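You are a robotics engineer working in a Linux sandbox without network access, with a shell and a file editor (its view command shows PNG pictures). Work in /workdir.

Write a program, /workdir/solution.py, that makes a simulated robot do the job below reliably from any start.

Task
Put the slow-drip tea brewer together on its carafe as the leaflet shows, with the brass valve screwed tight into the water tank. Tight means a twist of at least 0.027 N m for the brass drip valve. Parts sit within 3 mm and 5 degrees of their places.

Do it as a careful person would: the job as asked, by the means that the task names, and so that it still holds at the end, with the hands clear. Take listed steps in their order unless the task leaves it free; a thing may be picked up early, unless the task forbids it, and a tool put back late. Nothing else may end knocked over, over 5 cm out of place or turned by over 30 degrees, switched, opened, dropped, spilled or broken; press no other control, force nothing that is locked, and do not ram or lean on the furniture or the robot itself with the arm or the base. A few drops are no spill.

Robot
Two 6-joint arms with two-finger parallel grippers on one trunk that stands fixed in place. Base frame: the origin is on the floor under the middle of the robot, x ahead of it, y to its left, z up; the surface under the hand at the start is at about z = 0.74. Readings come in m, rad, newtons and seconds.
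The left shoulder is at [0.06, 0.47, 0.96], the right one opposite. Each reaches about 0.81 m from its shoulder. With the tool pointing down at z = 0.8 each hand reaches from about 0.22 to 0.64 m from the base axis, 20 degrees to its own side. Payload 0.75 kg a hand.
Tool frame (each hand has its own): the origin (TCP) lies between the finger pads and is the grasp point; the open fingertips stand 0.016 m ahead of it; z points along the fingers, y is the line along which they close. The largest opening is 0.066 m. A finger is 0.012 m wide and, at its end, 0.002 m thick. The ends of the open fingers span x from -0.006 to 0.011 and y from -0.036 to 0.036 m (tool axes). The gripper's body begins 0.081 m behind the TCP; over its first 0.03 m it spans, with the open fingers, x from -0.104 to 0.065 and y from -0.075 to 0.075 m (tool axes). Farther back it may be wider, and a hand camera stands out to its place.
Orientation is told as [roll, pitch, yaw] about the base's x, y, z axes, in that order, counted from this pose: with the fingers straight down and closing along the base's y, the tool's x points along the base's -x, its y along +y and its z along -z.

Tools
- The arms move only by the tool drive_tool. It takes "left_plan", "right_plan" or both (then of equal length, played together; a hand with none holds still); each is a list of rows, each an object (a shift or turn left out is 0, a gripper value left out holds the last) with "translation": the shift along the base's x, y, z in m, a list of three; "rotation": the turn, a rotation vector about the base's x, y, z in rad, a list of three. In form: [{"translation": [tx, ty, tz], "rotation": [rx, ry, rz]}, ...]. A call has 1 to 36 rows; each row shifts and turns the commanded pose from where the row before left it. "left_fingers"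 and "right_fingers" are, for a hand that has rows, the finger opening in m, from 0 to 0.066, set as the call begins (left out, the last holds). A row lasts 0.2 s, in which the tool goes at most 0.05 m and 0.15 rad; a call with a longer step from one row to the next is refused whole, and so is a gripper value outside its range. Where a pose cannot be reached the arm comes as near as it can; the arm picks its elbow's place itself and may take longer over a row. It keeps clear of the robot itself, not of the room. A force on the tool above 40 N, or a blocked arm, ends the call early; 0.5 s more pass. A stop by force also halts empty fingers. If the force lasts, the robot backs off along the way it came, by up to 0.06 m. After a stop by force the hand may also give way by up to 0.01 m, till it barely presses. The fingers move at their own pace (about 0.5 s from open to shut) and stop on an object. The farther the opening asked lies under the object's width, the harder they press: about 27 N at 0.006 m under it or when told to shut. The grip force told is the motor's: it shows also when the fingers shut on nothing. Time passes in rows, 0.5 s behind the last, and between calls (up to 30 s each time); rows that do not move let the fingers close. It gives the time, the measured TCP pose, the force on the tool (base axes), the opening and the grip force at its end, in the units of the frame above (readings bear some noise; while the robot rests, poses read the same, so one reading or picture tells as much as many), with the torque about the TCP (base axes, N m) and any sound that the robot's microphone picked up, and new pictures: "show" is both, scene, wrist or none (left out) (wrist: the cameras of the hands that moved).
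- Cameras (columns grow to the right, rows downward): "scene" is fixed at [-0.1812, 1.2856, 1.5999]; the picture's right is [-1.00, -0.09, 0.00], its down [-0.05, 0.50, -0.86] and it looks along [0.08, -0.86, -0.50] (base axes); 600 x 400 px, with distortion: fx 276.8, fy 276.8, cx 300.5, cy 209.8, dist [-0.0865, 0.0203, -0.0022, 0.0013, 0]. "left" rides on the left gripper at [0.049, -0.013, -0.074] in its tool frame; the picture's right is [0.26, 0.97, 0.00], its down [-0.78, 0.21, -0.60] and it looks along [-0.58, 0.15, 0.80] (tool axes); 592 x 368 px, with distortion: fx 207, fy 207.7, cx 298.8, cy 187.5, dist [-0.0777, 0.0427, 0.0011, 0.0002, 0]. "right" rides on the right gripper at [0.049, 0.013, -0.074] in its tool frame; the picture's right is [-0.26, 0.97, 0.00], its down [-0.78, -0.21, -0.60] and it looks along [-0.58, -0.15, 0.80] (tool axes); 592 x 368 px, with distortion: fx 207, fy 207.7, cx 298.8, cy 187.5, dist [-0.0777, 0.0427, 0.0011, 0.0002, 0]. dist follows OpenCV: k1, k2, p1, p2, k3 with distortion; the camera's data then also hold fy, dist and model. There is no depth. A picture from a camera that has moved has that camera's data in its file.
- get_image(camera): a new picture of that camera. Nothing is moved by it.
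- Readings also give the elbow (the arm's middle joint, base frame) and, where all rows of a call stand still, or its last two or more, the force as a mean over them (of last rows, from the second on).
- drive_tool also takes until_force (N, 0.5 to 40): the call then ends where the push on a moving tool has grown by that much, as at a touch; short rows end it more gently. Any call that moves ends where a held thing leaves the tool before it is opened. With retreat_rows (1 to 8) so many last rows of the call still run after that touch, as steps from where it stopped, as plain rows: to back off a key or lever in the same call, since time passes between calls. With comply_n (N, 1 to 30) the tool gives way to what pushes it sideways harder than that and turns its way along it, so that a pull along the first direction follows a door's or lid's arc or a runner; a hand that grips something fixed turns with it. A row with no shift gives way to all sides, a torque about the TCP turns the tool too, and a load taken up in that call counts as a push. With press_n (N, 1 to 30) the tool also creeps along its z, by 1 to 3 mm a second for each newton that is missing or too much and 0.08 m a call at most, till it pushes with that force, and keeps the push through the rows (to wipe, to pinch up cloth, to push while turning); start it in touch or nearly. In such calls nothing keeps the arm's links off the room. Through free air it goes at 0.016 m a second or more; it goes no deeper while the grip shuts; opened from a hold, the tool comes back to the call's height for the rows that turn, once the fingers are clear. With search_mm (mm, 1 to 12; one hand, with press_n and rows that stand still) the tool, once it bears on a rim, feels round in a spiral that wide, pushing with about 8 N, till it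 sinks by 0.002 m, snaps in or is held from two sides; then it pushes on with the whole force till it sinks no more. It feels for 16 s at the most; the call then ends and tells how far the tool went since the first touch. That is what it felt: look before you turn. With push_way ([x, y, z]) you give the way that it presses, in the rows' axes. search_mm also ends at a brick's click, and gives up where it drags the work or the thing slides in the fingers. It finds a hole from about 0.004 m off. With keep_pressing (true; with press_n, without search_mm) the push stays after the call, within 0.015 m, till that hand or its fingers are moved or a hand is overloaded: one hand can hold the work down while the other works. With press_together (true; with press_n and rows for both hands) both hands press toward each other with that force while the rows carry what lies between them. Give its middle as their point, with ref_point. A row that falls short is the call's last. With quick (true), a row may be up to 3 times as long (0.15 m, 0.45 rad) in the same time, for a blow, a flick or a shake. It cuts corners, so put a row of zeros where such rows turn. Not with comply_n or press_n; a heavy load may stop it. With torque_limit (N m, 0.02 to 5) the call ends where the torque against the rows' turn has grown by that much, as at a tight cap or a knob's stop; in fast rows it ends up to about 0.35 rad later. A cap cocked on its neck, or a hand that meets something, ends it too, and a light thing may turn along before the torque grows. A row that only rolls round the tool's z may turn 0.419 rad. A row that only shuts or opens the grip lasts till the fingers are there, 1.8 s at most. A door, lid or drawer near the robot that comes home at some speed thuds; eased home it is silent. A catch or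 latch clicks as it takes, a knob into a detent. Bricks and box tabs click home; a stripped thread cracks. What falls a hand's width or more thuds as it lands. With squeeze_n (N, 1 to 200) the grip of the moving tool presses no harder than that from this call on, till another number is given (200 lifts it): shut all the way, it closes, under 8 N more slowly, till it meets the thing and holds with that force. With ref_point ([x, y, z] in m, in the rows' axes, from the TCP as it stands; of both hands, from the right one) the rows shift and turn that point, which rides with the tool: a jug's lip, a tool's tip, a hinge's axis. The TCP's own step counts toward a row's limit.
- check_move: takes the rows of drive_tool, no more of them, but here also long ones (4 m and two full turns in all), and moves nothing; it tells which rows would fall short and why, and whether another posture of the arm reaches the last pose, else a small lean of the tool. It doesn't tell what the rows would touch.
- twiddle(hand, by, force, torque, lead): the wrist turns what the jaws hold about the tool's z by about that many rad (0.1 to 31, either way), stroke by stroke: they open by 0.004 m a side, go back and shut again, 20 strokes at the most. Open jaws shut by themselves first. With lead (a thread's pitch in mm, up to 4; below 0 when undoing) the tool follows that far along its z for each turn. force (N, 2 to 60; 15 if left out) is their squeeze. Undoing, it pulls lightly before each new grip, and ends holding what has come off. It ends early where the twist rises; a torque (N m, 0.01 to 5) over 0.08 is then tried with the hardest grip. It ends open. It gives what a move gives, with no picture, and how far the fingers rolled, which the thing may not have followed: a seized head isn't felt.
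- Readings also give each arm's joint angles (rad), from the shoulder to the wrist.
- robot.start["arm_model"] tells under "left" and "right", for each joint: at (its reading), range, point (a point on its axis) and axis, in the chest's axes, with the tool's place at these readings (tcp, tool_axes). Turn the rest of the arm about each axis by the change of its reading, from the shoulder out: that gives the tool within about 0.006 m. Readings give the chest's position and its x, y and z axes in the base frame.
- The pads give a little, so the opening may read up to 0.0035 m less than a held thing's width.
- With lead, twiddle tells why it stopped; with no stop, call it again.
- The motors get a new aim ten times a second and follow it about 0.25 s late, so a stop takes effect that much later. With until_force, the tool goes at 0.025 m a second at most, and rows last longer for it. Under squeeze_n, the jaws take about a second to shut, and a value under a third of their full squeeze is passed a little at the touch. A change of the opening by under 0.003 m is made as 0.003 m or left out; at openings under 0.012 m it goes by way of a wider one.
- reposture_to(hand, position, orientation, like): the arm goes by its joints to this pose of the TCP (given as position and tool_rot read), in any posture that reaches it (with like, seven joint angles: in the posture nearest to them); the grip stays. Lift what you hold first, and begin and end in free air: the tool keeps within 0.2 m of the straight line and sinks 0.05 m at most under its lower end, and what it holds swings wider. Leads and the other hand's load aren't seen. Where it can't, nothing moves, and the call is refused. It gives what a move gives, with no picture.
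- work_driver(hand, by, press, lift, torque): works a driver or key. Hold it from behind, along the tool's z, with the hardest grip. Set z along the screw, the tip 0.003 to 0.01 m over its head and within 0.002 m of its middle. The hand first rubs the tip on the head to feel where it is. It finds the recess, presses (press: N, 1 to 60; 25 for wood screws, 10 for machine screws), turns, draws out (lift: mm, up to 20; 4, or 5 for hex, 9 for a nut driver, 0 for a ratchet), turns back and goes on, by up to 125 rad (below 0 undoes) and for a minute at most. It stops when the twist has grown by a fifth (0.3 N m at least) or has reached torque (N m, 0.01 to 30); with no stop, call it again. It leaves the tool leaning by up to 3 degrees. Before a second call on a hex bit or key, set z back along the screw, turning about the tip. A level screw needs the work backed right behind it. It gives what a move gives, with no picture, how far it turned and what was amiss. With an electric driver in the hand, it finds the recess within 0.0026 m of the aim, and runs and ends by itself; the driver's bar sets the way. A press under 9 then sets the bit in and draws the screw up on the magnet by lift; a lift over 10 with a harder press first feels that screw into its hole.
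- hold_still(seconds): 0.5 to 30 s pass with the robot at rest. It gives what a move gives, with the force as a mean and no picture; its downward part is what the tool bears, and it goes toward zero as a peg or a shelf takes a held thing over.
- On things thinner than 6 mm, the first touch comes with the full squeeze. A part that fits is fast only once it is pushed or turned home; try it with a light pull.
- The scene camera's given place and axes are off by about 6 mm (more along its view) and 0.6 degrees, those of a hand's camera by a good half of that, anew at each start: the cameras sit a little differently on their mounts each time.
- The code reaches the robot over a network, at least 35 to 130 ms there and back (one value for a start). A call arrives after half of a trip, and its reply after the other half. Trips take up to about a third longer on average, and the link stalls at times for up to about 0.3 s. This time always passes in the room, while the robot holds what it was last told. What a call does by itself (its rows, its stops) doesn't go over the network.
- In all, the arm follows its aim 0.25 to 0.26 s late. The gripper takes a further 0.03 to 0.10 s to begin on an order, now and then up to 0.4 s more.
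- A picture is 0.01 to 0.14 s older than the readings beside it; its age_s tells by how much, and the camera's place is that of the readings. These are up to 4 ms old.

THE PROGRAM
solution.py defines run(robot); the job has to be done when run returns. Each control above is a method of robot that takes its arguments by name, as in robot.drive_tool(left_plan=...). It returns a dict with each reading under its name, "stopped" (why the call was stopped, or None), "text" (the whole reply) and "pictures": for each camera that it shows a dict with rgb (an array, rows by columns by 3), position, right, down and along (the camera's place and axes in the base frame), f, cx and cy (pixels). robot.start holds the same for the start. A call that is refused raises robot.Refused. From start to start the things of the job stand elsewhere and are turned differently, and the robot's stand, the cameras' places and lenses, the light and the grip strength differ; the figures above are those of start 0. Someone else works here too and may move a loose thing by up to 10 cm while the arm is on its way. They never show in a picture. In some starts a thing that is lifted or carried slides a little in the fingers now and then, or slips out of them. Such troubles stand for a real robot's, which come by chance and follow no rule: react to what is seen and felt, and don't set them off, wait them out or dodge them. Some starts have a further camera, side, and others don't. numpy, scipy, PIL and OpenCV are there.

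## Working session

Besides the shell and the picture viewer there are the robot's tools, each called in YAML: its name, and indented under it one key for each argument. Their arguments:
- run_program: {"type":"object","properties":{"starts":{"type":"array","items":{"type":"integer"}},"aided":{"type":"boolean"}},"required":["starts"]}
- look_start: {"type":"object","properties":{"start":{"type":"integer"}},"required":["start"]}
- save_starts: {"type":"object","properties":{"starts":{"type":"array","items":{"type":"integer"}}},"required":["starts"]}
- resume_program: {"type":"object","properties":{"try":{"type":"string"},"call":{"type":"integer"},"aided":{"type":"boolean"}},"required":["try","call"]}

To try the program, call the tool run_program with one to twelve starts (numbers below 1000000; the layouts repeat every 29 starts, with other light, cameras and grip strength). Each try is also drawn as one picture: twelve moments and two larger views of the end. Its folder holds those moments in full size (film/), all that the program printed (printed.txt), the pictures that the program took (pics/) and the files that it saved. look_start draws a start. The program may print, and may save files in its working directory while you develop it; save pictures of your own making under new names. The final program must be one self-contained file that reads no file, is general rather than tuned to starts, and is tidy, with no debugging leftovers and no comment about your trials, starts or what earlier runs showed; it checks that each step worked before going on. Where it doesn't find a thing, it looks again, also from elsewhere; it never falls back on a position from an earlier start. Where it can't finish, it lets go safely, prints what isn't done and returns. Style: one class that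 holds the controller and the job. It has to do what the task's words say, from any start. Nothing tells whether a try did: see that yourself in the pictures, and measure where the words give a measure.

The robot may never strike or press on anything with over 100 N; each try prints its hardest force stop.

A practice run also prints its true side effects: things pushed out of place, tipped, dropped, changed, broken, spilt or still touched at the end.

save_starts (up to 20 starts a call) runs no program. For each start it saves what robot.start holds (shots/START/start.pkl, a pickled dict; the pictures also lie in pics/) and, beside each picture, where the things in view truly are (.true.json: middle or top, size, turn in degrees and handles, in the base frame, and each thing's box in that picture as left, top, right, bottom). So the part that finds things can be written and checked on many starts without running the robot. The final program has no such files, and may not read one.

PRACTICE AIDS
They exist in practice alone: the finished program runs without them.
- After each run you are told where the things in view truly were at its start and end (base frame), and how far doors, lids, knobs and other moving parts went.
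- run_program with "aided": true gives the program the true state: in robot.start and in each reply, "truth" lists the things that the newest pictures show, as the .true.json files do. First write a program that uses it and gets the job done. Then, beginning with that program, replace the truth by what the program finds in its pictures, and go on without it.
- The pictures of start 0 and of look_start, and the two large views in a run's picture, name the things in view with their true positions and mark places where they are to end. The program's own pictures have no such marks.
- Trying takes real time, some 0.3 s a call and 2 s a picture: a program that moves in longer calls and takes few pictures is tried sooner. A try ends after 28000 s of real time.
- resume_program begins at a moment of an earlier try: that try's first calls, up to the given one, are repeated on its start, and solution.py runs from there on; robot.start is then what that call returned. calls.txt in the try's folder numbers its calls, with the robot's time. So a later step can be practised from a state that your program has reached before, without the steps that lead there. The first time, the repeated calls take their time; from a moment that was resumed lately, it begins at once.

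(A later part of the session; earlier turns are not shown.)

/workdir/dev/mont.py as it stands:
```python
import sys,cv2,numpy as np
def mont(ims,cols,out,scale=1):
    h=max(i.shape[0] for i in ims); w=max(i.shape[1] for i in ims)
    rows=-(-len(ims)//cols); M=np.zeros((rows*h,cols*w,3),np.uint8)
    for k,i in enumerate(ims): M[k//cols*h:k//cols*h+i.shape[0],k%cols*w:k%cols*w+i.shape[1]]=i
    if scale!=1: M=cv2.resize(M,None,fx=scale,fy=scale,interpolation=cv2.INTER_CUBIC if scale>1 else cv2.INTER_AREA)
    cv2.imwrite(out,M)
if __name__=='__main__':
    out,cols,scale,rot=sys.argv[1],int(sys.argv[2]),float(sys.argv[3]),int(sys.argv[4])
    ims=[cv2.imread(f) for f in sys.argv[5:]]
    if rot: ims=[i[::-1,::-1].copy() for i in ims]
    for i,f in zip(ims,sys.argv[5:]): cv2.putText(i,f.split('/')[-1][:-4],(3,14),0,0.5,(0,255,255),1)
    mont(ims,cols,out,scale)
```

```bash
cd /workdir && cat src/f_plan.py src/g_job.py
```

```text
    # ------------------------------------------------------------------ planning

    @staticmethod
    def seat(name):
        """The height of a part's foot above the table once it is in the tower."""
        height = 0
        for below, (_, _, tall, sunk) in PARTS.items():
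            if below == name:
                return (VALVE_SEAT if name == "valve" else height - sunk) * MM
            if below != "valve":
                height += tall - sunk

    def obstacles(self, feet, but=None):
        """The parts as upright cylinders: x, y, radius and top."""
        cylinders = [(0, 0, 0, 0)]
        if self.holder is not None and but != "valve":
            cylinders.append((*self.holder[:2], 0.036, TABLE + 0.022))
        for name, (x, y, z) in feet.items():
            if name != but:
                cylinders.append((x, y, PARTS[name][0] * MM, z + PARTS[name][2] * MM))
                if name == "carafe":
                    cylinders.append((x, y, CARAFE_SWEEP, z + 0.078))
        return np.array(cylinders)

    @staticmethod
    def slack(q):
        """How far joint angles are from the ends of their useful range."""
        return np.minimum(q - JOINT_RANGE[0], JOINT_RANGE[1] - q).min(-1)

    def clearance(self, hand, q, cylinders, load=None):
        """The least distance of the hand, the forearm and a held part from everything else."""
        side = np.vstack([np.array(FINGER_POINTS) * MM + [0, OPEN / 2, 0], np.array(BODY_POINTS) * MM])
        cloud = np.vstack([side, side * [1, -1, 1]])
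        position, rotation = forward(hand, q)
        points = position[..., None, :] + cloud @ np.swapaxes(rotation, -1, -2)
        body = np.maximum(points[..., 0] - 0.16, points[..., 2] - 0.88).min(-1)
        table = points[..., 2:len(FINGER_POINTS), 2].min(-1) - TABLE + 0.02
        fore = (about_z(q[..., 0]) @ about_y(q[..., 1] + q[..., 2]))[..., None, :, 2]
        wrist = (position - WRIST * rotation[..., 2])[..., None, :]
        blobs = [(points, 0, 0), (wrist - np.arange(0, 0.3, 0.04)[:, None] * fore, 0.04, 0.04)]
        if load is not None:
            radius = CARAFE_SWEEP if load.name == "carafe" else PARTS[load.name][0] * MM
            blobs.append(((position + rotation @ load.foot)[..., None, :], radius, 0))
        room = np.minimum(body, table)
        for centres, wide, deep in blobs:
            apart = norm(centres[..., None, :2] - cylinders[:, :2], axis=-1) - cylinders[:, 2] - wide
            room = np.minimum(room, np.maximum(apart, centres[..., None, 2] - deep - cylinders[:, 3]).min((-1, -2)))
        return room

    @staticmethod
    def grip_pose(name, foot, rotation):
        return foot + UP * PARTS[name][1] * MM - rotation @ (PINCH * [name != 'valve', 1, 1]), rotation

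    @staticmethod
    def peep(name, rotation):
        """The sidestep from above the tower that shows most of its top past the held part."""
        share = np.maximum(1 - np.arccos(-rotation[..., 2, 2:]) / 0.5, 0) * (name != "valve")
        return 0.035 * share * unit(np.cross(rotation[..., 1], UP))

    def best_grip(self, hand, lean, name, foot, feet, rise):
        """The best way to hold a part at a place with this lean: (merit, rotation).

        The hand has to fit there, backed off along the fingers, and lifted by rise."""
        ahead = heading_to(hand, foot)
        swerves = np.arange(-2.4, 2.5, 0.3) if lean == 0 else np.arange(-0.75, 0.8, 0.15)
        rotations = np.array([attitude(ahead + swerve, lean) for swerve in swerves])
        position = self.grip_pose(name, foot, rotations)[0][:, None]
        back = -rotations[:, None, :, 2] * STANDOFF
        aside = self.peep(name, rotations)[:, None] * (foot[2] > TABLE + 0.03)
        ways = np.concatenate([0 * back, 0.5 * back, back, 0 * back + rise * UP, aside + rise * UP], 1)
        q = inverse(hand, position + ways, rotations[:, None])
        room = self.clearance(hand, q, self.obstacles(feet, name)).min(1)
        slack = self.slack(q).min(1)
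        merit = np.minimum(room, 0.03) - 0.004 * abs(swerves) * (1 + 2 * (lean > 0)) - 0.012 * lean
        merit -= 0.04 * np.maximum(0.2 - slack, 0)
        merit = np.where((slack > 0) & (room > 0.006), merit + 0.03, 0)
        return merit.max(), rotations[merit.argmax()]

    def plan_carry(self, name, feet, goal):
        """The best hand, lean and headings for carrying a part to a place, or None."""
        best = None
        for hand in HANDS:
            for lean in LEANS[:1] if name == "valve" else LEANS:
                pick = self.best_grip(hand, lean, name, feet[name], feet, 0.03)
                if pick[0] > (best.merit if best else 0):
                    rise = RISE[name] * MM if goal[2] > TABLE + 0.02 else 0.03
                    put = self.best_grip(hand, lean, name, goal, feet, rise)
                    merit = (min(pick[0], put[0]) - 0.002 * lean) * 0.7 ** max(self.tries[name, hand, lean] - 1, 0)
                    if merit > (best.merit if best else 0):
                        best = SimpleNamespace(merit=merit, hand=hand, lean=lean, pick=pick[1], put=put[1])
        return best

    def route(self, hand, position, rotation):
        """The lowest clear joint path to a pose: up, across and down."""
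        load = self.arms[hand].load
        cylinders = self.obstacles(self.feet, load.name if load else None)
        ends = [self.pose(hand), (position, rotation)]

        def riser(end, height, reach):
            at, axes = end
            wrist = at + UP * max(height - at[2], 0) - WRIST * axes[:, 2] - SHOULDER[hand]
            wrist[:2] *= min(1, np.sqrt(max(reach ** 2 - wrist[2] ** 2, 0.04)) / norm(wrist[:2]))
            top = SHOULDER[hand] + wrist + WRIST * axes[:, 2]
            t = np.linspace(0, 1, int(norm(top - at) / 0.025) + 2)[:, None]
            return inverse(hand, at + (top - at) * np.where([0, 0, 1], t, t * t), axes)

        best = None
        for cost, height, reach in sorted((h + 0.8 * (0.595 - r), h, r) for h in np.arange(0.8, 1.2, 0.03)
                                          for r in (0.595, 0.55, 0.5, 0.45)):
            up, down = (riser(end, height, reach) for end in ends)
            turns = abs(down[-1] - up[-1])
            across = np.linspace(up[-1], down[-1], int(max(turns[:3].max() / 0.06, turns.max() / 0.12)) + 2)
            path = np.vstack([up, across[1:-1], down[::-1]])
            room = self.clearance(hand, path, cylinders, load)
            tool = forward(hand, path)[0]
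            room = np.minimum(room, 0.62 + 0.45 * (tool[:, 2] - TABLE) - tool[:, 0] + (tool[:, 2] > 1.04))
            way = np.r_[0, np.cumsum(norm(np.diff(tool, axis=0), axis=1) + 0.05 * abs(np.diff(path[:, 5])))]
            wanted = np.minimum(np.minimum(room[0] + 0.3 * way, room[-1] + 0.3 * (way[-1] - way)) - 0.004, 0.03)
            spare = min((room - wanted).min(), self.slack(path[1:]).min() + 0.08)
            if best is None or spare > best[0]:
                best = spare, path
            if spare >= 0:
                break
        if best[0] < -0.015:
            raise Mishap(f"there is no clear way for the {hand} hand")
        return best[1][1:]

    def travel(self, hand, position, rotation):
        """Goes to a pose by a clear way, and finds the way anew after a stop."""
        for _ in range(3):
            if not self.arms[hand].anchored:
                self.anchor(hand)
            arrived = self.follow(hand, self.route(hand, position, rotation))
            self.check_hold(hand)
            if arrived:
                return
        raise Mishap(f"the {hand} hand is stopped on its way")

    def tower(self, site, name):
        """The feet of the parts that stand in the tower when this one's turn comes."""
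        names = list(PARTS)
        return {n: np.r_[site, TABLE + self.seat(n)] for n in names[:names.index(name)]}

    def in_the_way(self, site):
        """The loose parts that have to leave before a tower is built there, and the job's cost."""
        blockers, cost = [], 0
        for name, foot in self.feet.items():
            if name == "carafe" and norm(foot[:2] - site) < 0.001:
                continue
            feet = {**self.feet, **self.tower(site, name)}
            plan = self.plan_carry(name, feet, np.r_[site, TABLE + self.seat(name)])
            apart = norm(foot[:2] - site)
            if name != "carafe" and apart < (0.122 if plan else 0.17):
                blockers.append(name)
            cost += 1 + 20 * (0.04 - plan.merit) if plan and name not in blockers else 2.6 + 99 * (name == "valve")
        return blockers, cost

    def choose_site(self):
        """Where the tower will stand: the left hand must get above it, upright, with the valve."""
        left = SHOULDER["left"][:2]
        sites = [left + reach * np.array([np.cos(a), np.sin(a)])
                 for reach in (0.485, 0.44) for a in np.arange(-1.1, -0.2, 0.05)]
        sites = [site for site in sites if self.margin(site) > 0.065]
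        if norm(self.feet["carafe"][:2] - left) < 0.49 or not sites:
            sites.append(self.feet["carafe"][:2])
        return min(sites, key=lambda site: self.in_the_way(site)[1])

    def clear_spots(self, name):
        """The free places on the table, those first that are roomy and near the part."""
        others = [foot[:2] for n, foot in self.feet.items() if n != name] + [self.holder[:2]]
        spots = lattice(np.arange(0.25, 0.58, 0.025), np.arange(-0.33, 0.46, 0.025))
        room = norm(spots[:, None] - others, axis=-1).min(1)
        room = np.minimum(room, norm(spots - self.feet["carafe"][:2], axis=1) - 0.03 + (name == "carafe"))
        room = np.minimum(room, norm(spots - self.site, axis=1) - 0.06)
        price = norm(spots - self.feet[name][:2], axis=1) - 3 * np.minimum(room, 0.13)
        usable = (room > 0.09) & (self.margin(spots) > 0.06)
        return [np.r_[spots[i], TABLE] for i in np.argsort(price) if usable[i]]

    def free_spot(self, name):
        """A free place that the part can be brought to, and if possible from there to the tower."""
        best, spots = None, self.clear_spots(name)
        for foot in spots[:80]:
            onward = self.plan_carry(name, {**self.feet, **self.tower(self.site, name), name: foot},
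                                     np.r_[self.site, TABLE + self.seat(name)])
            there = onward and self.plan_carry(name, self.feet, foot)
            if there:
                merit = onward.merit + min(there.merit, 0.045)
                if best is None or merit > best[0] + 0.002:
                    best = merit, foot
                if merit > 0.085:
                    break
        if best:
            return best[1]
        for foot in sorted(spots, key=lambda foot: norm(foot[:2] - self.site)):
            if self.plan_carry(name, self.feet, foot):
                return foot
        raise Trouble(f"the hands cannot get at the {name}")

    # ------------------------------------------------------------------ handling

    def park(self, hand):
        if norm(self.pose(hand)[0] - PARKING[hand]) > 0.05:
            self.travel(hand, PARKING[hand], attitude(0))

    def make_room(self, hand):
        """Takes the other hand out of this one's way."""
        self.park(HANDS[hand == "left"])

    def back_off(self, hand):
        """Draws the open hand back along its fingers."""
        at, rotation = self.pose(hand)
        self.line(hand, at - STANDOFF * rotation[:, 2], rotation, step=0.01)

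    def lift(self, hand, height):
        at, rotation = self.pose(hand)
        self.line(hand, at + UP * height, rotation, step=0.01)

    def holds(self, hand, name):
        return -0.004 < self.gap(hand) - 2 * PARTS[name][0] * MM < 0.004

    def check_hold(self, hand):
        load = self.arms[hand].load
        if load and not self.holds(hand, load.name):
            raise Mishap(f"the {load.name} has slipped out of the fingers")

    def lost(self, name, what):
        self.missing.add(name)
        return Mishap(f"the {name} {what}")

    def pick(self, plan, name):
        """Takes a part, looking at it twice on the way in, and lifts it."""
        hand, rotation = plan.hand, plan.pick
        back, foot = -STANDOFF * rotation[:, 2], self.feet[name]
        self.travel(hand, self.grip_pose(name, foot, rotation)[0] + back, rotation)
        for way in (0.5, 0):
            found = self.locate(self.look(hand), name, foot)
            if found is None:
                raise self.lost(name, "is not where it was")
            moved, foot = norm(found.foot - foot), found.foot
            self.feet[name] = np.r_[foot[:2], self.feet[name][2]]
            if moved > 0.02:
                raise Mishap(f"the {name} has been moved")
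            at = self.grip_pose(name, foot, rotation)[0]
            self.line(hand, at + way * back, rotation, step=0.01)
        self.settle(hand, at, rotation, PINCH, across=1.5 * MM)
        self.fingers(hand, (2 * PARTS[name][0] - 6) * MM)
        if not self.holds(hand, name):
            raise self.lost(name, "was not between the fingers")
        at, axes = self.pose(hand)
        self.arms[hand].load = SimpleNamespace(name=name, lean=plan.lean, foot=(foot - at) @ axes * [1, 0, 1],
                                               axis=unit(UP @ axes * [1, 0, 1]))
        self.lift(hand, RISE[name] * MM if foot[2] > TABLE + 0.03 else 0.03)
        self.check_hold(hand)

    def rest_pose(self, hand, foot, rotation):
        """The tool's pose, near this rotation, that stands the held part upright on a place."""
        load = self.arms[hand].load
        rotation = turn(np.cross(rotation @ load.axis, UP)) @ rotation
        return foot - rotation @ load.foot, rotation

    def take_aim(self, hand, goal, rotation):
        """Brings the held part over its place, sees how both truly stand, and gives the place."""
        load, on_tower = self.arms[hand].load, goal[2] > TABLE + 0.03
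        for further in (0, 0.015, 0.03):
            at, axes = self.rest_pose(hand, goal + UP * (RISE[load.name] * MM if on_tower else 0.03), rotation)
            self.travel(hand, at + on_tower * self.peep(load.name, axes) + further * unit(0.3 * UP + axes[:, 1]), axes)
            view = self.look(hand)
            held, top = self.locate_load(view), None
            if held:
                at, axes = view.tool
                load.foot, load.axis = (held.foot - at) @ axes, held.axis @ axes
                if not on_tower:
                    return goal
                top = self.locate_top(view, held)
            if top:
                return self.rim(view, top) + UP * (self.seat(load.name) - self.seat(top.name) - PARTS[top.name][2] * MM)
        if held is None and not on_tower:
            return goal
        if held is None:
            raise Mishap(f"the {load.name} sits askew in the fingers")
        raise self.lost(self.built.pop(), "is not where it was set down")

    def has_slid(self, hand):
        view, load = self.look(hand), self.arms[hand].load
        held, (at, axes) = self.locate_load(view), view.tool
        return held is None or norm((held.foot - at) @ axes - load.foot) > 0.004

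    def lower(self, hand, place, rotation, height):
        """Lets the held part down from this height over a place; tells whether it got there."""
        self.settle(hand, *self.rest_pose(hand, place + UP * height, rotation), self.arms[hand].load.foot)
        at, axes = self.rest_pose(hand, place, rotation)
        for beyond in 0, 0.0025:
            self.line(hand, at - UP * beyond, axes, step=0.004, learn=False)
            self.check_hold(hand)
            short = self.pose(hand)[0][2] - at[2]
            if short < 0.0015:
                break
        return short < 0.004

    def thread(self, hand, place, rotation):
        """Feels for the nut with the valve's tip. Once in, it is fast, so it barely rises between tries."""
        for nudge in (0, 0), (1, 0), (-1, 0), (0, 1), (0, -1):
            self.lower(hand, place + 0.0015 * rotation[:, :2] @ nudge, rotation, 0.012)
            view = self.look(hand)
            valve, tank = self.locate_load(view), self.locate(view, "tank", self.feet["tank"])
            at, axes = view.tool
            foot = valve.foot if valve else at + axes @ self.arms[hand].load.foot
            seat = tank.foot[2] + self.seat("valve") - self.seat("tank") if tank else place[2]
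            if foot[2] - (seat + place[2]) / 2 < 0.004:
                return True
        return False

    def put(self, hand, goal, rotation):
        """Sets the held part down on the table or on the tower, and lets go once it is seated."""
        name, on_tower = self.arms[hand].load.name, goal[2] > TABLE + 0.03
        rise, entry = (RISE[name] * MM, ENTRY[name] * MM) if on_tower else (0.03, 0.011 * (name == "valve"))
        for attempt in range(4):
            # Each part has some play on the one below; that is used to keep the tower plumb.
            pull = -0.8 * self.drift * (on_tower and attempt == 0 and name != "valve")
            pull *= min(1, 0.0007 / (norm(pull) + 1e-9))
            place = self.take_aim(hand, goal, rotation) + np.r_[pull, 0]
            for height in rise, entry + 0.008:
                self.line(hand, *self.rest_pose(hand, place + UP * height, rotation), step=0.01)
                self.check_hold(hand)
            if name == "valve" and on_tower:
                down = self.thread(hand, place, rotation)
            elif attempt < 2 and self.has_slid(hand):
                down = False
            else:
                down = self.lower(hand, place - UP * 0.002 * (not on_tower), rotation, entry + 0.005) or not on_tower
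            if down:
                break
            self.lift(hand, self.rest_pose(hand, place, rotation)[0][2] + rise - self.pose(hand)[0][2])
        else:
            raise Mishap(f"the {name} does not go down to its place")
        self.fingers(hand, OPEN)
        self.arms[hand].load, self.feet[name] = None, np.r_[place[:2], goal[2]]
        self.back_off(hand)
        view = self.look(hand)
        found = self.locate(view, name, place)
        if found is None:
            raise self.lost(name, "is not where it was set down")
        self.feet[name] = np.r_[found.foot[:2], goal[2]]
        off = found.foot - place
        if on_tower and (norm(off[:2]) > 0.005 or off[2] > 0.004 or found.axis[2] < np.cos(0.08)):
            raise Mishap(f"the {name} is not seated")
        if name == "carafe":
            self.plumb = {hand: self.rim(view, found)[:2]}
        elif on_tower and name != "valve":
            middle = self.rim(view, found)[:2]
            self.drift = middle - self.plumb.setdefault(hand, middle - self.drift - pull)

    def carry(self, name, goal):
        """Brings a part to a place, or to a free place on the way if no one grip serves both."""
        plan = self.plan_carry(name, self.feet, goal)
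        direct = plan is not None
        if not direct:
            goal = self.free_spot(name)
            plan = self.plan_carry(name, self.feet, goal)
        self.tries[name, plan.hand, plan.lean] += 1
        self.make_room(plan.hand)
        self.pick(plan, name)
        self.put(plan.hand, goal, plan.put)
        return direct

    def stroke(self, hand, force, angle):
        """Turns the valve's knob once from a fresh grip: (how far it went, whether it met a stop).

        The hand presses down meanwhile, or the tank would turn along before the valve is tight."""
        rotation = attitude(heading_to(hand, self.feet["valve"]), roll=-STROKE)
        self.swing(hand, self.grip_pose("valve", self.feet["valve"], rotation)[0] + UP * 0.012, rotation)
        view = self.look(hand)
        tank = self.locate(view, "tank", self.feet["tank"])
        if tank is None:
            raise Mishap("the tank is not to be seen under the hand")
        foot = self.rim(view, tank) + UP * (self.seat("valve") - self.seat("tank") - 0.072)
        for name in self.built:
            self.feet[name] = np.r_[foot[:2], self.feet[name][2]]
        at = self.grip_pose("valve", foot, rotation)[0]
        self.line(hand, at, rotation)
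        self.settle(hand, at, rotation, PINCH * UP, across=0.8 * MM)
        self.fingers(hand, 0)
        if not self.holds(hand, "valve"):
            raise Mishap("the valve's knob was not between the fingers")
        self.bear(hand, force)
        start = self.joints(hand)[5]
        stopped = not self.roll(hand, angle - STROKE, 0.14 if angle > 2 else 0.06, torque_limit=TWIST)
        turned = self.joints(hand)[5] - start
        self.bear(hand, 0)
        self.fingers(hand, 0.028)
        self.line(hand, at + UP * 0.012, self.pose(hand)[1])
        self.fingers(hand, OPEN)
        if not self.arms[hand].anchored:
            self.anchor(hand)
        return turned, stopped

    def screw(self, hand):
        """Runs the valve down its thread and tightens it until the wrist feels it stop."""
        self.make_room(hand)
        rotation = attitude(heading_to(hand, self.feet["valve"]))
        self.travel(hand, self.grip_pose("valve", self.feet["valve"], rotation)[0] + UP * 0.03, rotation)
        total = 0
        for _ in range(6):
            turned, stopped = self.stroke(hand, 4, 2 * STROKE)
            total += turned
            if total > 2.3 * 2 * np.pi or (stopped and total > 1.9 * 2 * np.pi):
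                break
        self.tight = any(self.stroke(hand, force, 1.0)[1] for force in (10, 11, 12))
        self.back_off(hand)
        if not self.tight:
            raise Mishap("the valve has not come tight")

    def recover(self):
        """Frees the hands after a mishap; a part that is still held goes back on the table."""
        for hand, arm in self.arms.items():
            load = arm.load
            if load and self.holds(hand, load.name):
                for foot in [self.holder] if load.name == "valve" else self.clear_spots(load.name):
                    merit, rotation = self.best_grip(hand, load.lean, load.name, foot, self.feet, 0.03)
                    if merit > 0:
                        self.put(hand, foot, rotation)
                        break
                else:
                    raise Trouble(f"there is nowhere to put the {load.name}")
            elif load:
                at, axes = self.pose(hand)
                self.feet[load.name] = np.r_[(at + axes @ load.foot)[:2], self.floor(load.name)]
                self.missing.add(load.name)
                arm.load = None
                self.lift(hand, 0.02)
                self.fingers(hand, OPEN)
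            elif self.gap(hand) < OPEN - 0.004:
                self.fingers(hand, OPEN)
                self.back_off(hand)

    # ------------------------------------------------------------------ the job

    def top(self):
        return [name for name in self.built if name != "valve"][-1]

    def advance(self):
        """Takes the next step toward the finished brewer."""
        name = list(PARTS)[len(self.built)]
        if self.missing:
            self.search(min(self.missing, key=list(PARTS).index))
            if not self.built:
                self.site, self.plumb = None, {}
            return
        if "valve" not in self.built and self.feet["valve"][2] < TABLE + 0.03:
            self.holder = self.feet["valve"]
        if self.site is None:
            self.site = self.choose_site()
        blockers = [] if self.built else self.in_the_way(self.site)[0]
        if blockers:
            self.carry(blockers[0], self.free_spot(blockers[0]))
        elif "valve" in self.built and not self.tight:
            self.screw("left")
        elif (not self.built and norm(self.feet[name][:2] - self.site) < 0.001
              or self.carry(name, np.r_[self.site, TABLE + self.seat(name)])):
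            self.built.append(name)
            self.site = self.feet[name][:2]

    def work(self):
        self.survey()
        for _ in range(45):
            try:
                self.recover()
                if len(self.built) == len(PARTS):
                    for hand in HANDS:
                        self.park(hand)
                    return
                self.advance()
            except Mishap as mishap:
                print(f"{mishap}; trying again")
        raise Trouble("too much has gone wrong")

    def give_up(self, why):
        """Lets go of what is held where that is safe, clears the hands and tells what is left."""
        try:
            self.recover()
            for hand in HANDS:
                self.park(hand)
        except (Mishap, Trouble, self.robot.Refused) as error:
            print(f"The hands are not clear: {error}")
        left = [f"placing the {name}" for name in PARTS if name not in self.built]
        print(f"Stopped: {why}. Not done: {', '.join(left + ['tightening the valve'] * (not self.tight))}.")


def run(robot):
    brewer = Brewer(robot)
    try:
        brewer.work()
        print("The brewer is put together and its valve is tight.")
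    except (Trouble, robot.Refused) as error:
        brewer.give_up(error)
```

```bash
cd /workdir && cat src/c_see.py src/d_fit.py src/e_find.py
```

```text
    # ------------------------------------------------------------------ seeing

    def mount(self, hand, error=None):
        """The camera's pose in the tool frame."""
        error = self.arms[hand].mount if error is None else error
        place, angles = CAMERA[hand]
        axes = Rotation.from_euler("xyz", angles, degrees=True).as_matrix()
        return np.array(place) * MM + axes @ error[:3], axes @ turn(error[3:])

    def look(self, hand):
        """A new picture from a hand's camera, taken at rest."""
        self.drive(hand, [self.arms[hand].aim])
        picture = self.robot.get_image(camera=hand)["pictures"][hand]
        view = SimpleNamespace(
            hand=hand, rgb=picture["rgb"], gap=self.gap(hand), features={},
            q=inverse(hand, *self.reading(hand)), dist=picture.get("dist", np.zeros(5)),
            focal=np.array([picture["f"], picture.get("fy", picture["f"])]),
            centre=np.array([picture["cx"], picture["cy"]]))
        self.place_view(view)
        return view

    def place_view(self, view):
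        """Gives a view its camera's pose by the present calibration, and masks the fingers."""
        view.tool = position, rotation = forward(view.hand, view.q + self.arms[view.hand].offsets)
        shift, axes = self.mount(view.hand)
        view.position, view.axes = position + rotation @ shift, rotation @ axes
        view.free = np.zeros(view.rgb.shape[:2], np.float32)
        view.free[3:-3, 3:-3] = 1
        for side in (1, -1):
            hull = (np.array(FINGER_HULL) * MM + [0, view.gap / 2, 0]) * [1, side, 1]
            pixels = project(view, position + hull @ rotation.T)
            cv2.fillConvexPoly(view.free, cv2.convexHull(np.round(pixels).astype(np.int32)), 0)
        view.free = cv2.erode(view.free, np.ones((5, 5)))

    def fit_fingers(self, hand, views):
        """Finds how the camera sits on the hand from the outline of the open fingers."""
        image = np.exp(np.mean([np.log(v.rgb.mean(2) + 15) for v in views], 0)).astype(np.float32)
        points, tangents = [], []
        for side in (1, -1):
            for start, end, count in FINGER_EDGES:
                edge = (np.linspace(start, end, count) * MM + [0, views[0].gap / 2, 0]) * [1, side, 1]
                points.append(edge)
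                tangents.append(np.tile(side * unit(edge[-1] - edge[0]), (count, 1)))
        points, tangents = np.vstack(points), np.vstack(tangents)

        def outline(error, shifts=0):
            camera = SimpleNamespace(**vars(views[0]))
            camera.position, camera.axes = self.mount(hand, error)
            return project_edges(camera, points - shifts, tangents)

        def step(blur, pixels, normals):
            smooth = cv2.GaussianBlur(image, (0, 0), blur)
            return sample(smooth, pixels + 1.3 * blur * normals) - sample(smooth, pixels - 1.3 * blur * normals)

        across, along = np.arange(-12, 12.1, 1.5) * MM, np.arange(-18, 18.1, 2) * MM
        shifts = lattice(across, across, along)
        scores = step(2.0, *outline(np.zeros(6), (shifts @ self.mount(hand, np.zeros(6))[1].T)[:, None]))
        error = np.r_[shifts[np.minimum(scores, 30).mean(1).argmax()], 0, 0, 0]
        for span in (5, 2):
            pixels, normals = outline(error)
            offsets = np.arange(-span, span + 0.01, 0.125)
            profile = step(0.8, pixels[:, None] + offsets[:, None] * normals[:, None], normals[:, None])
            found = pixels + offsets[profile.argmax(1), None] * normals
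            error = least_squares(
                lambda e: np.r_[((outline(e)[0] - found) * normals).sum(1) / 0.5, e / MOUNT_DOUBT],
                error, x_scale=MOUNT_DOUBT, loss="soft_l1").x
        self.arms[hand].mount = self.arms[hand].mount_seen = error
        return np.median(abs(((outline(error)[0] - found) * normals).sum(1)))


    @staticmethod
    def features(view, name, blur):
        """Per pixel, by direction: how marked an edge is, and how the picture gets less green."""
        tint = TINTS.get(name, PALE)
        if (tint, blur) not in view.features:
            def slopes(image):
                return [cv2.Sobel(image, -1, dx, 1 - dx, ksize=1) * (blur / 1.4) for dx in (1, 0)]

            def against_surround(size, floor):
                return view.free / (cv2.GaussianBlur(size, (0, 0), 2 + 1.5 * blur) + floor)

            smooth = cv2.GaussianBlur(view.rgb.astype(np.float32), (0, 0), blur)
            dx, dy = slopes(smooth)
            size = np.sqrt((dx * dx + dy * dy).sum(2)) + 1e-6
            edge = np.array([(dx * dx - dy * dy).sum(2), 2 * (dx * dy).sum(2)]) / size * against_surround(size, 3)
            pale = np.array(slopes(np.log(smooth + 15) @ np.float32(tint)))
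            view.features[tint, blur] = np.dstack([*edge, *(pale * against_surround(np.hypot(*pale), 0.01))])
        return view.features[tint, blur]

    @staticmethod
    def hidden(points, eye, body):
        """Whether a part stands between each point and the eye."""
        rays, start = eye - points, points - body.foot
        rise, height = rays @ body.axis, start @ body.axis
        rays, start = rays - rise[:, None] * body.axis, start - height[:, None] * body.axis
        nearest = -(rays * start).sum(1) / ((rays * rays).sum(1) + 1e-12)
        behind = np.zeros(len(points), bool)
        for radius, bottom, top in np.array(WALLS[body.name])[:, :3] * MM + [-0.0004, 0.0004, -0.0004]:
            ends = np.sort((np.array([[bottom], [top]]) - height) / (rise + 1e-12), axis=0)
            along = np.clip(nearest, np.maximum(ends[0], 0), ends[1])
            behind |= (ends[1] > 0) & (ends[0] < 1) & (norm(start + along[:, None] * rays, axis=1) < radius)
        return behind

    def outline(self, view, body, screens=(), spacing=3.0):
        """The visible edge points of a part, their normals in the picture and their weights."""
        eye = view.position - body.foot
        front = eye - (eye @ body.axis) * body.axis
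        apart, front = norm(front), unit(front)
        side = np.cross(body.axis, front)
        points, outward, tangents, weights = [], [], [], []
        for radius, height, half, *weight in CIRCLES[body.name]:
            count = 4 * int(np.pi * radius / spacing / 2 + 2)
            angle = (np.arange(count)[:, None] + 0.5) * 2 * np.pi / count
            angle = angle[half * (np.cos(angle[:, 0]) - radius * MM / apart) >= 0]
            out = np.cos(angle) * front + np.sin(angle) * side
            points.append((radius * out + height * body.axis) * MM)
            outward.append(out), tangents.append(np.cross(body.axis, out)), weights.append([weight] * len(out))
        for radius, bottom, top, *weight in WALLS[body.name]:
            cosine = radius * MM / apart
            heights = np.arange(bottom + 1, top, spacing * max(1, norm(eye) / apart))[:, None]
            for sign in (1, -1) if cosine < 0.95 else ():
                out = np.tile(cosine * front + sign * np.sqrt(1 - cosine ** 2) * side, (len(heights), 1))
                points.append((radius * out + heights * body.axis) * MM)
                outward.append(out), tangents.append(0 * out + body.axis), weights.append([weight] * len(out))
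        points, outward, tangents = body.foot + np.vstack(points), np.vstack(outward), np.vstack(tangents)
        weights = np.array([w for group in weights for w in group])
        shown = np.ones(len(points), bool)
        for screen in screens:
            if screen.name not in GLASS:
                shown &= ~self.hidden(points + 0.003 * unit(screen.foot - points), view.position, screen)
        if body.name not in GLASS:
            height, radius = (points - body.foot) @ body.axis, norm(np.cross(points - body.foot, body.axis), axis=1)
            inside = (radius < 0.026) & (body.name != "valve") & (abs(tangents @ body.axis) < 0.5)
            shown &= inside | ~self.hidden(points, view.position, body)
            for bore, lip, *_ in np.array(CIRCLES[body.name]) * MM:
                rays = (view.position - points) * ((lip - height) / (eye @ body.axis - height))[:, None]
                shown &= ~inside | (lip < height + MM) | (norm(np.cross(points + rays - body.foot, body.axis), axis=1) < bore)
        pixels, normals = project_edges(view, points, tangents)
        normals *= np.sign(((project(view, points + 1e-4 * outward) - pixels) * normals).sum(1))[:, None]
        x, y = normals.T
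        weights = np.c_[x * x - y * y, 2 * x * y, x, y] * weights[:, [0, 0, 1, 1]]
        return points[shown], normals[shown], weights[shown]

    def fit(self, view, body, ways, spans, doubts, screens=()):
        """The pose near a guess in which a part's outline matches the picture best.

        The part may shift along the first three of ways and turn about the others, as far as
        spans in the search and by about doubts in truth."""
        spans, doubts, tall = np.array(spans), np.array(doubts), PARTS[body.name][1] * MM

        def moved(x, points):
            pivot = body.foot + tall * body.axis
            spin = turn(x[..., 3:] @ ways[3:])
            return (pivot + x[..., :3] @ ways[:3])[..., None, :] + (points - pivot) @ np.swapaxes(spin, -1, -2)

        def placed(x):
            foot, top = moved(x, np.array([body.foot, body.foot + body.axis]))
            return SimpleNamespace(name=body.name, foot=foot, axis=top - foot)

        def flow(x, points, normals):
            at = placed(x)
            arms = points - at.foot - tall * at.axis
            steps = [points + 1e-5 * way for way in ways[:3]] + [points + 1e-5 * np.cross(way, arms) for way in ways[3:]]
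            return ((project(view, np.array(steps)) - project(view, points)) * normals).sum(-1).T / 1e-5

        points, normals, weights = self.outline(view, body, spacing=6)
        pace = np.sqrt((flow(0 * spans, points, normals) ** 2).mean(0))
        counts = np.round(spans * pace / 1.7).astype(int)
        trials = lattice(*[np.arange(-n, n + 1) * span / max(n, 1) for n, span in zip(counts, spans)])
        points, normals, weights = self.outline(view, body, screens, spacing=6)
        if len(points) < 10:
            return None
        coarse = self.features(view, body.name, 1.4)
        scores = np.concatenate([np.einsum("npk,pk->n", sample(coarse, project(view, moved(some, points))), weights)
                                 for some in np.array_split(trials, len(trials) // 500 + 1)])
        best = None
        for first in (True, False, False, False):
            x = 0 * spans if first else trials[scores.argmax()]
            scores[norm((trials - x) * pace, axis=1) < 2.5] = -np.inf
            offsets = np.arange(-4, 4.1, 0.25)
            for width in (2, 1.3, 0.9, 0.6):
                points, normals, weights = self.outline(view, placed(x), screens)
                pixels, slope = project(view, points), flow(x, points, normals)
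                near = sample(self.features(view, body.name, 0.7), pixels[:, None] + offsets[:, None] * normals[:, None])
                profile, step = np.einsum("pok,pk->po", near, weights), 0 * x
                for _ in range(5):
                    pull = np.maximum(profile, 0) ** 2 * np.exp(-0.5 * ((offsets - (slope @ step)[:, None]) / width) ** 2)
                    pull /= 2 * np.maximum(pull.sum(1, keepdims=True), 3 * width)
                    firmness = slope.T @ (pull.sum(1, keepdims=True) * slope) + np.diag(doubts ** -2.0)
                    step = np.linalg.solve(firmness, slope.T @ (pull @ offsets) - x / doubts ** 2)
                x = x + step
            found = placed(x)
            points, normals, weights = self.outline(view, found, screens)
            pixels, sizes = project(view, points), norm(weights[:, :2], axis=1) + norm(weights[:, 2:], axis=1)
            match, free = (sample(self.features(view, body.name, 0.7), pixels) * weights).sum(), sample(view.free, pixels) @ sizes
            found.score, found.seen, found.shown, found.spread = match / (free + 10), free, free / (sizes.sum() + 1), np.linalg.inv(firmness)
            if best is None or found.score > best.score:
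                best = found
        return best

    def locate(self, view, name, foot):
        """A part that stands free near this place, or None."""
        found = self.fit(view, upright(name, foot), np.eye(3)[FIVE_WAYS],
                         [0.025, 0.025, 0.004, 0, 0], [0.03, 0.03, 0.005, 0.025, 0.025])
        return found if found and found.score > LEAST_MATCH[name] else None

    def locate_load(self, view):
        """The held part, which may have slid or swivelled between the pads."""
        load, (at, axes) = self.arms[view.hand].load, view.tool
        guess = SimpleNamespace(name=load.name, foot=at + axes @ load.foot, axis=axes @ load.axis)
        found = self.fit(view, guess, axes.T[FIVE_WAYS], [0.012, 0, 0.016, 0, 0.2], [0.01, 0.001, 0.01, 0.02, 0.1])
        return found if found and found.score > 0.7 * LEAST_MATCH[load.name] else None

    def locate_top(self, view, held):
        """The tower's top part, seen past the held one."""
        name = self.top()
        guess = upright(name, np.r_[self.feet[name][:2], TABLE + self.seat(name)])
        found = self.fit(view, guess, np.eye(3)[FIVE_WAYS],
                         [0.014, 0.014, 0.004, 0, 0], [0.01, 0.01, 0.004, 0.015, 0.015], [held])
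        return found if found and found.score > 0.65 * LEAST_MATCH[name] else None

    def rim(self, view, body):
        """The middle of a tower part's top. One view tells a distance poorly, so its known height weighs in."""
        tall = PARTS[body.name][2] * MM
        ray = body.foot + body.axis * tall - view.position
        return view.position + ray * (0.35 + 0.65 * (TABLE + self.seat(body.name) + tall - view.position[2]) / ray[2])

    # ------------------------------------------------------------------ finding

    @staticmethod
    def likeness(view, colour):
        """How much each pixel has a colour, judged against the table's in the same picture."""
        if "hues" not in view.features:
            red, green, blue = np.log(cv2.GaussianBlur(view.rgb.astype(np.float32), (0, 0), 0.8) + 12).transpose(2, 0, 1)
            hues = np.dstack([red - green, blue - green, green])
            greenish = (hues[..., :2].max(2) < -0.02) & (hues[..., :2].sum(2) < -0.1) & (view.free > 0)
            view.features["hues"] = hues - (np.median(hues[greenish], 0) if greenish.any() else 0)
        if colour not in view.features:
            mean, spread = np.float32(COLOURS[colour])
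            view.features[colour] = np.exp(-0.5 * (((view.features["hues"] - mean) / spread) ** 2).sum(2)) * view.free
        return view.features[colour]

    def spot(self, view, name, loose):
        """The likely sightings of a part that stands on the table; loose allows for a poorly known camera."""
        colour, inner, outer, height = PATCHES[name]
        floor = self.floor(name)
        ground = GROUND + UP * (floor + height * MM)
        pixels, rays = project(view, ground), ground - view.position
        radii = np.hypot(*np.mgrid[-14:15, -14:15]) * CELL / MM

        def ring(image, low, high):
            kernel = np.float32((radii >= low) & (radii <= high))
            return cv2.filter2D(sample(image, pixels), -1, kernel / kernel.sum())

        same, around = self.likeness(view, colour), ring(view.free, outer + 8, outer + 22) + 0.1
        fitness = ring(same, inner, outer) - ring(same, outer + 8, outer + 22) / around
        fitness *= ring(self.likeness(view, "table"), outer + 10, outer + 26) > 0.25 * around
        fitness *= (norm(rays, axis=-1) < 0.52) & (unit(rays)[..., 2] < -0.38) & (rays @ view.axes[:, 2] > 0.05)
        sightings = []
        for _ in range(4 if colour in ("glass", "bamboo") else 2):
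            cell = np.unravel_index(fitness.argmax(), fitness.shape)
            strength, ray, far = fitness[cell], unit(rays[cell]), norm(rays[cell])
            if strength < 0.15:
                break
            fitness[norm(ground - ground[cell], axis=-1) < 0.05] = 0
            side = unit(np.cross(ray, view.axes[:, 1]))
            ways = np.array([side, np.cross(ray, side), ray, *np.eye(3)[:2]])
            depth, tilt = (0.12 * far, 0.05) if loose else (0.02 * far, 0.015)
            found = self.fit(view, upright(name, GROUND[cell] + UP * floor), ways,
                             [0.01, 0.01, depth, 0, 0], [0.02, 0.02, depth, tilt, tilt])
            if found and name in GLASS:
                middle, rim = (sample(view.features["hues"], project(view, circle(found.foot + 0.014 * UP, r)))[:, 0]
                               for r in (0.005, 0.018))
                if (middle.mean() - rim.mean() > 0.05) != (name == "tank"):      # the tank's brass nut
                    continue
            if found and found.shown > 0.75 and found.score > LEAST_MATCH[name]:
                found.view = view
                found.top = (found.foot + found.axis * PARTS[name][2] * MM - view.position) @ view.axes
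                sightings.append(found)
        return sightings

    def gather(self, views, names, loose=False):
        """Groups what the views show by place, and gives each part the group most like it."""
        sightings, groups = [], []
        for view in views:
            self.place_view(view)
            sightings += [sighting for name in names for sighting in self.spot(view, name, loose)]
            view.features.clear()
        for sighting in sorted(sightings, key=lambda s: -s.score):
            apart = [norm(np.mean([s.foot[:2] for s in group], 0) - sighting.foot[:2]) for group in groups]
            if apart and min(apart) < (0.05 if loose else 0.03):
                groups[np.argmin(apart)].append(sighting)
            else:
                groups.append([sighting])
        own = [[[s for s in group if s.name == name] for group in groups] for name in names]
        ranks = np.array([[sum(s.score / 2 ** i for i, s in enumerate(group)) for group in row] for row in own])
        return {names[i]: own[i][j] for i, j in zip(*linear_sum_assignment(ranks, maximize=True)) if own[i][j]}

    def calibrate(self, found):
        """Solves for the arms' joint offsets and the camera mounts, so that the sightings agree."""
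        tops = np.array([np.r_[self.middle(group)[:2], self.floor(name) + PARTS[name][2] * MM]
                         for name, group in found.items()])
        seen = [(s.view.hand, s.view.q, s.top, i) for i, group in enumerate(found.values()) for s in group]
        seen = {hand: [np.array(column) for column in zip(*[row[1:] for row in seen if row[0] == hand])]
                for hand in HANDS}

        def misses(x):
            places, terms = tops + np.c_[x[24:].reshape(-1, 2), 0 * tops[:, 2]], [x[24:] / 0.05]
            for hand, (offsets, mount) in zip(HANDS, x[:24].reshape(2, 2, 6)):
                terms += [offsets / 0.04, (mount - self.arms[hand].mount_seen) / np.repeat([0.0005, 0.003], 3)]
                if seen[hand]:
                    q, top, which = seen[hand]
                    (position, rotation), (shift, axes) = forward(hand, q + offsets), self.mount(hand, mount)
                    local = (np.einsum("ni,nij->nj", places[which] - position, rotation) - shift) @ axes
                    far = norm(local, axis=1, keepdims=True)
                    terms += [(np.cross(local, unit(top)) / np.hypot(0.0005, 0.002 * far)).ravel(),
                              (norm(top, axis=1) / far[:, 0] - 1) / 0.03]
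            return np.concatenate(terms)

        x = np.concatenate([np.r_[arm.offsets, arm.mount] for arm in self.arms.values()] + [np.zeros(2 * len(tops))])
        x = least_squares(misses, x, loss="soft_l1", x_scale=0.01, max_nfev=30).x
        x = least_squares(misses, x, loss="cauchy", f_scale=2, x_scale=0.01, max_nfev=30).x
        for arm, (offsets, mount) in zip(self.arms.values(), x[:24].reshape(2, 2, 6)):
            arm.offsets, arm.mount = offsets, mount
        for name, top, shift in zip(found, tops, x[24:].reshape(-1, 2)):
            self.feet[name] = np.r_[top[:2] + shift, self.floor(name)]

    @staticmethod
    def middle(sightings):
        return np.median([s.foot for s in sightings], 0)

    @staticmethod
    def floor(name):
        """The height of a loose part's foot; the valve stands in its holder."""
        return TABLE + 0.011 * (name == "valve")

    def survey(self):
        """Looks the table over, which also shows how the arms and their cameras truly sit."""
        views = []
        for hand in HANDS:
            self.anchor(hand)
        self.swing("right", PARKING["right"], attitude(0))
        for hand in HANDS:
            own = []
            for row in SURVEY:
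                self.swing(hand, *self.viewpoint(hand, *row))
                own.append(self.look(hand))
            self.swing(hand, PARKING[hand], attitude(0))
            self.fit_fingers(hand, own)
            views += own
        for loose in (True, False):
            found = self.gather(views, [name for name in PARTS if not (loose and name in GLASS)], loose)
            if not found:
                raise Trouble("none of the parts is to be seen")
            self.calibrate(found)
        self.missing -= set(found)
        self.map_table(views)
        self.map_outlooks(views)

    @staticmethod
    def viewpoint(hand, x, y, z, lean, swerve):
        side = np.sign(SHOULDER[hand][1])
        place = np.array([x, side * y, z])
        return place, attitude(heading_to(hand, place) + side * swerve, lean)

    def map_table(self, views):
        """Finds how far each place on the table is from its edge."""
        ground, shown, green = GROUND + UP * TABLE, 0, 0
        for view in views:
            self.place_view(view)
            pixels, rays = project(view, ground), ground - view.position
            close = (norm(rays, axis=-1) < 0.6) & (rays @ view.axes[:, 2] > 0.05)
            shown += close * sample(view.free, pixels)
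            green += close * (sample(self.likeness(view, "table"), pixels) > 0.15)
        _, labels, sizes, _ = cv2.connectedComponentsWithStats(np.uint8(green > 0.6 * shown + 0.5), connectivity=4)
        top = np.uint8(labels == 1 + sizes[1:, cv2.CC_STAT_AREA].argmax())
        cv2.fillConvexPoly(top, cv2.convexHull(cv2.findNonZero(top)), 1)
        self.margins = CELL * cv2.distanceTransform(top, cv2.DIST_L2, 5)

    def margin(self, places):
        return sample(self.margins, ((places - GROUND[0, 0, :2]) / CELL)[..., ::-1])

    def map_outlooks(self, views):
        """Lists further poses to look from, and the places that each would show well."""
        places = GROUND[::5, ::5][self.margins[::5, ::5] > 0] + UP * (TABLE + 0.03)
        self.outlooks = SimpleNamespace(places=places, hands=[], joints=[], shown=[])
        for view in views[0], views[-1]:
            camera, (shift, axes) = SimpleNamespace(**vars(view)), self.mount(view.hand)
            elbow_room = cv2.distanceTransform(np.uint8(view.free), cv2.DIST_L2, 5) / view.focal[0]
            for row in lattice([0.3, 0.38, 0.46, 0.54], np.arange(-0.1, 0.51, 0.1), [0.97, 1.09],
                               [-0.3, -0.1, 0.15, 0.4], [-1, -0.5, 0, 0.5, 1]):
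                position, rotation = self.viewpoint(view.hand, *row)
                q = inverse(view.hand, position, rotation)
                if self.slack(q) > 0.1:
                    camera.position, camera.axes = position + rotation @ shift, rotation @ axes
                    rays = places - camera.position
                    whole = sample(elbow_room, project(camera, places)) * (rays @ camera.axes[:, 2]) > 0.055
                    self.outlooks.shown.append(whole & (norm(rays, axis=1) < 0.46) & (unit(rays)[:, 2] < -0.5))
                    self.outlooks.hands.append(view.hand), self.outlooks.joints.append(q)

    def search(self, name):
        """Looks for a part, first where it last was, until two views agree on its place."""
        outlooks, sightings, tried = self.outlooks, [], []
        places, shown = outlooks.places[:, :2], np.array(outlooks.shown)
        chance = np.exp(-norm(places - self.feet[name][:2], axis=1) / 0.05) if name in self.feet else 0 * places[:, 0] + 1
        others = [foot for other, foot in self.feet.items() if other not in self.missing]
        cylinders = self.obstacles(self.feet)
        for _ in range(14):
            for i in np.argsort(-(shown @ chance)):
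                hand, q = outlooks.hands[i], outlooks.joints[i]
                if all(abs(q - old).max() > 0.25 for old in tried) and self.clearance(hand, q, cylinders) > 0.03:
                    break
            tried.append(q)
            self.make_room(hand)
            self.travel(hand, *forward(hand, q))
            chance[shown[i]] *= 0.2
            for new in self.spot(self.look(hand), name, False):
                if all(norm(new.foot[:2] - foot[:2]) > 0.035 for foot in others):
                    if any(norm(new.foot - old.foot) < 0.015 for old in sightings):
                        self.feet[name] = np.r_[new.foot[:2], self.floor(name)]
                        return self.missing.remove(name)
                    sightings.append(new)
                    chance[norm(places - new.foot[:2], axis=1) < 0.03] += chance.sum() / 3
        raise Trouble(f"the {name} is nowhere to be seen standing on the table")
```

```bash
cd /workdir && cat dev/e19.py dev/h.py dev/show.py; ls runs | tail -30
```

```text
# ---- development harness
import pickle,sys
np.set_printoptions(suppress=True,precision=1,linewidth=200)
NAMES={'glass carafe':'carafe','black collar':'collar','short glass chamber':'chamber','steel flower basket':'basket','copper shower plate':'plate','blue-striped water tank':'tank','bamboo lid':'lid','brass drip valve':'valve','bamboo valve holder':'holder'}
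def truthpos(r):
    o={}
    for t in r.get('truth',[]):
        if t['name'] in NAMES:
            n=NAMES[t['name']]; o[n]=np.array([t['centre'][0],t['centre'][1],t['foot_top_z'][0]])
            if n=='carafe': a=np.radians(t['yaw']); o[n]-=0.0165*np.array([np.cos(a),np.sin(a),0])
    return o
def say(*a): print(*a,file=open('say.txt','a'))
class Tap:
    def __init__(s,r): s.r=r; s.start=r.start; s.Refused=r.Refused; s.n=0
    def __getattr__(s,k):
        def f(**a):
            s.n+=1; s.last=getattr(s.r,k)(**a)
            odd=[str(v)[8:60] if kk=='stopped' else kk+' '+str(v) for kk,v in s.last.items() if 'reach' in kk or 'heard' in kk or (kk=='stopped' and v)]
            if odd: (say if 'torque' in odd[0] else print)('  call',s.n,k,odd)
            return s.last
        return f
Plain=Brewer
class Brewer(Plain):
    def __init__(s,r): Plain.__init__(s,Tap(r)); s.log=[]; s.raw={}; s.T={}; global B; B=s
    def look(s,h):
        f=sys._getframe(1); l=s.arms[h].load; n=f.f_locals.get('name',l.name if l else 'valve')
        tag={'take_aim':'aside','has_slid':'near','put':'back','stroke':'knob','thread':'down'}.get(f.f_code.co_name,f.f_code.co_name)
        if tag=='knob': n='valve'
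        if tag!='survey': tag+=' '+str(n)
        v=Plain.look(s,h); r=s.robot.last; v.truth=truthpos(r); v.raw={NAMES.get(t['name']):t for t in r.get('truth',[])}; s.raw.update(v.raw); s.T.update(v.truth)
        s.log.append((tag,h,r,{k:x for k,x in s.now.items() if k not in('pictures','text','truth')},dict(call=s.robot.n,feet=dict(s.feet),built=list(s.built),load=l and SimpleNamespace(**vars(l)))))
        if tag!='survey': say(s.robot.n,'#%d'%(len(s.log)-1),tag,h,round(np.arccos(-v.tool[1][2,2]),2),s.gap(h),*[(m,t['centre'],t['foot_top_z'][0],t['tilt'],t['yaw']) for m,t in v.raw.items() if m==n or (s.built and m==s.top() and tag[:4] not in('pick','shut'))])
        return v
    def fit(s,v,body,*a):
        r=Plain.fit(s,v,body,*a); who=sys._getframe(1).f_code.co_name
        if who[:6]=='locate': say('      ',who,body.name,r and ('%.2f'%r.score,(r.foot-v.truth.get(body.name,0))*1e3,'tilt %.1f'%np.degrees(np.arccos(r.axis[2]))))
        return r
    def stroke(s,h,force,angle):
        s.P=[]; r=Plain.stroke(s,h,force,angle); u=unit(s.site-SHOULDER[h][:2]); M=np.array([[*u,0],[-u[1],u[0],0],UP])*1e3
        say('      stroke',force,r,'moves',*[M@(p-s.P[0]) for p in s.P[1:]]); return r
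    def bear(s,h,f):
        tip=lambda:s.pose(h)[0]+s.pose(h)[1][:,2]*0.009
        s.P.append(tip()); Plain.bear(s,h,f); s.P.append(tip())
    def put(s,h,goal,rot):
        n=s.arms[h].load.name; Plain.put(s,h,goal,rot)
        if s.T and s.built: say('   OFF',n,'est',s.drift*1e3,*[(s.T[m]-s.T['carafe'])[:2]*1e3 for m in s.built[1:]+[n]])
_said=set()
def print(*a,**k):
    import builtins
    if k or str(a) not in _said: builtins.print(*a,**k)
    _said.add(str(a))
_run=run
def run(robot):
    try:
        _run(robot)
        if B.T: B.robot.get_image(camera='scene'); T=truthpos(B.robot.last); print('aims',sum(l[0][:5]=='aside' for l in B.log),'off',*[((T[n]-T['carafe'])[:2]*1e3).round() for n in list(PARTS)[1:] if n in T and 'carafe' in T])
    finally: pickle.dump((B.log,{h:np.r_[a.offsets,a.mount] for h,a in B.arms.items()},robot.start),open('log.pkl','wb'))
import sys,pickle,glob,os,time,re; sys.path.insert(0,'/workdir/dev')
src=''.join(open(f).read() for f in sorted(glob.glob('/workdir/src/[a-y]_*.py')))
open('/tmp/sol.py','w').write(src)
exec(compile(src,'/tmp/sol.py','exec'))
from mont import mont
np.set_printoptions(suppress=True,precision=1,linewidth=200)
NAMES={'glass carafe':'carafe','black collar':'collar','short glass chamber':'chamber','steel flower basket':'basket','copper shower plate':'plate','blue-striped water tank':'tank','bamboo lid':'lid','brass drip valve':'valve','bamboo valve holder':'holder'}
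TALL={'carafe':88,'collar':26,'chamber':58,'basket':46,'plate':21,'tank':70,'valve':104,'lid':19,'holder':22}
def truthpos(r):
    o={}
    for t in r['truth']:
        if t['name'] in NAMES:
            n=NAMES[t['name']]; z=(t['centre'][2]-TALL[n]/2000+t['foot_top_z'][0]+t['foot_top_z'][1]-TALL[n]/1000)/3
            o[n]=np.array([t['centre'][0],t['centre'][1],0.74 if abs(z-0.74)<0.0006 else z])
            if n=='carafe': a=np.radians(t['yaw']); o[n]-=0.0165*np.array([np.cos(a),np.sin(a),0])
    return o
class Replay:
    def __init__(s,start): s.start=start
    def drive_tool(s,**k): return s.l
    def get_image(s,camera): return s.r
def load(run,tags='',cal=True):
    log,C,start=pickle.load(open(f'/workdir/runs/{run}/log.pkl','rb')); R=Replay(start); b=Brewer(R); V=[]
    if cal and isinstance(C,dict):
        for h,x in C.items(): b.arms[h].offsets,b.arms[h].mount=x[:6],x[6:]; b.arms[h].mount_seen=x[6:]
    for k,(t,c,r,l,*x) in enumerate(log):
        if not re.search(tags,f'{t} #{k};'): continue
        R.l,R.r=l,r; v=Brewer.look(b,c); v.tag,v.k,v.run=t,k,run; v.truth=truthpos(r) if 'truth' in r else {}; v.meta=x[0] if x else {}
        v.raw={NAMES.get(t['name'],t['name']):t for t in r.get('truth',[])}; V.append(v)
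    return b,V
def dots(im,px,col=(0,0,255),s=1,rad=0):
    for p in px.reshape(-1,2): cv2.circle(im,(int(round((p[0]+.5)*s-.5)),int(round((p[1]+.5)*s-.5))),rad,col,-1)
def crop(v,centre,half,size,marks=(),text='',gamma=0.75):
    c=np.round(project(v,centre)).astype(int); r=int(half*v.focal[0]/((centre-v.position)@v.axes[:,2]))+2; s=size/(2*r)
    im=cv2.copyMakeBorder(v.rgb,400,400,400,400,0)[c[1]-r+400:c[1]+r+400,c[0]-r+400:c[0]+r+400,::-1].astype(np.float32)
    im=cv2.resize((255*(im/255)**gamma).astype(np.uint8),(size,size),interpolation=cv2.INTER_CUBIC)
    for px,col in marks: dots(im,px-(c-r),col,s,1)
    im=im[::-1,::-1].copy(); cv2.putText(im,text,(3,13),0,0.45,(0,255,255),1); return im
RUNS11=['011_start%d'%i for i in(1,2,5,6,7,8,10,13,15,16,19,24)]
RUNS34=['033_start5']+['034_start%d'%i for i in(3,8,14,16,24,30,35,40,46,50,55,57)]
import sys,pickle,cv2,numpy as np,re
from mont import mont
ims=[]
for run in sys.argv[1].split(','):
  log=pickle.load(open(f'/workdir/runs/{run}/log.pkl','rb'))[0]
  for k,(t,h,r,l,*x) in enumerate(log):
    if re.search(sys.argv[2],f'{t} #{k};'):
        im=r['pictures'][h]['rgb'][::-1,::-1,::-1][60:,130:462].astype(np.float32); im=cv2.resize((255*(im/255)**0.75).astype(np.uint8),None,fx=1.4,fy=1.4,interpolation=cv2.INTER_CUBIC)
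        cv2.putText(im,f'{run[4:]} {k} {t} {h[0]}',(3,14),0,0.5,(0,255,255),1); ims.append(im)
mont(ims,4,'/workdir/pics/m.png',float(sys.argv[3]) if len(sys.argv)>3 else 1)
034_start14
034_start16
034_start24
034_start3
034_start30
034_start35
034_start40
034_start46
034_start50
034_start55
034_start57
034_start8
035_start14
036_start14
037_start14
038_start24
038_start5
038_start8
039_start1
039_start10
039_start12
039_start14
039_start2
039_start24
039_start3
039_start50
039_start55
039_start6
039_start7
039_start9
```

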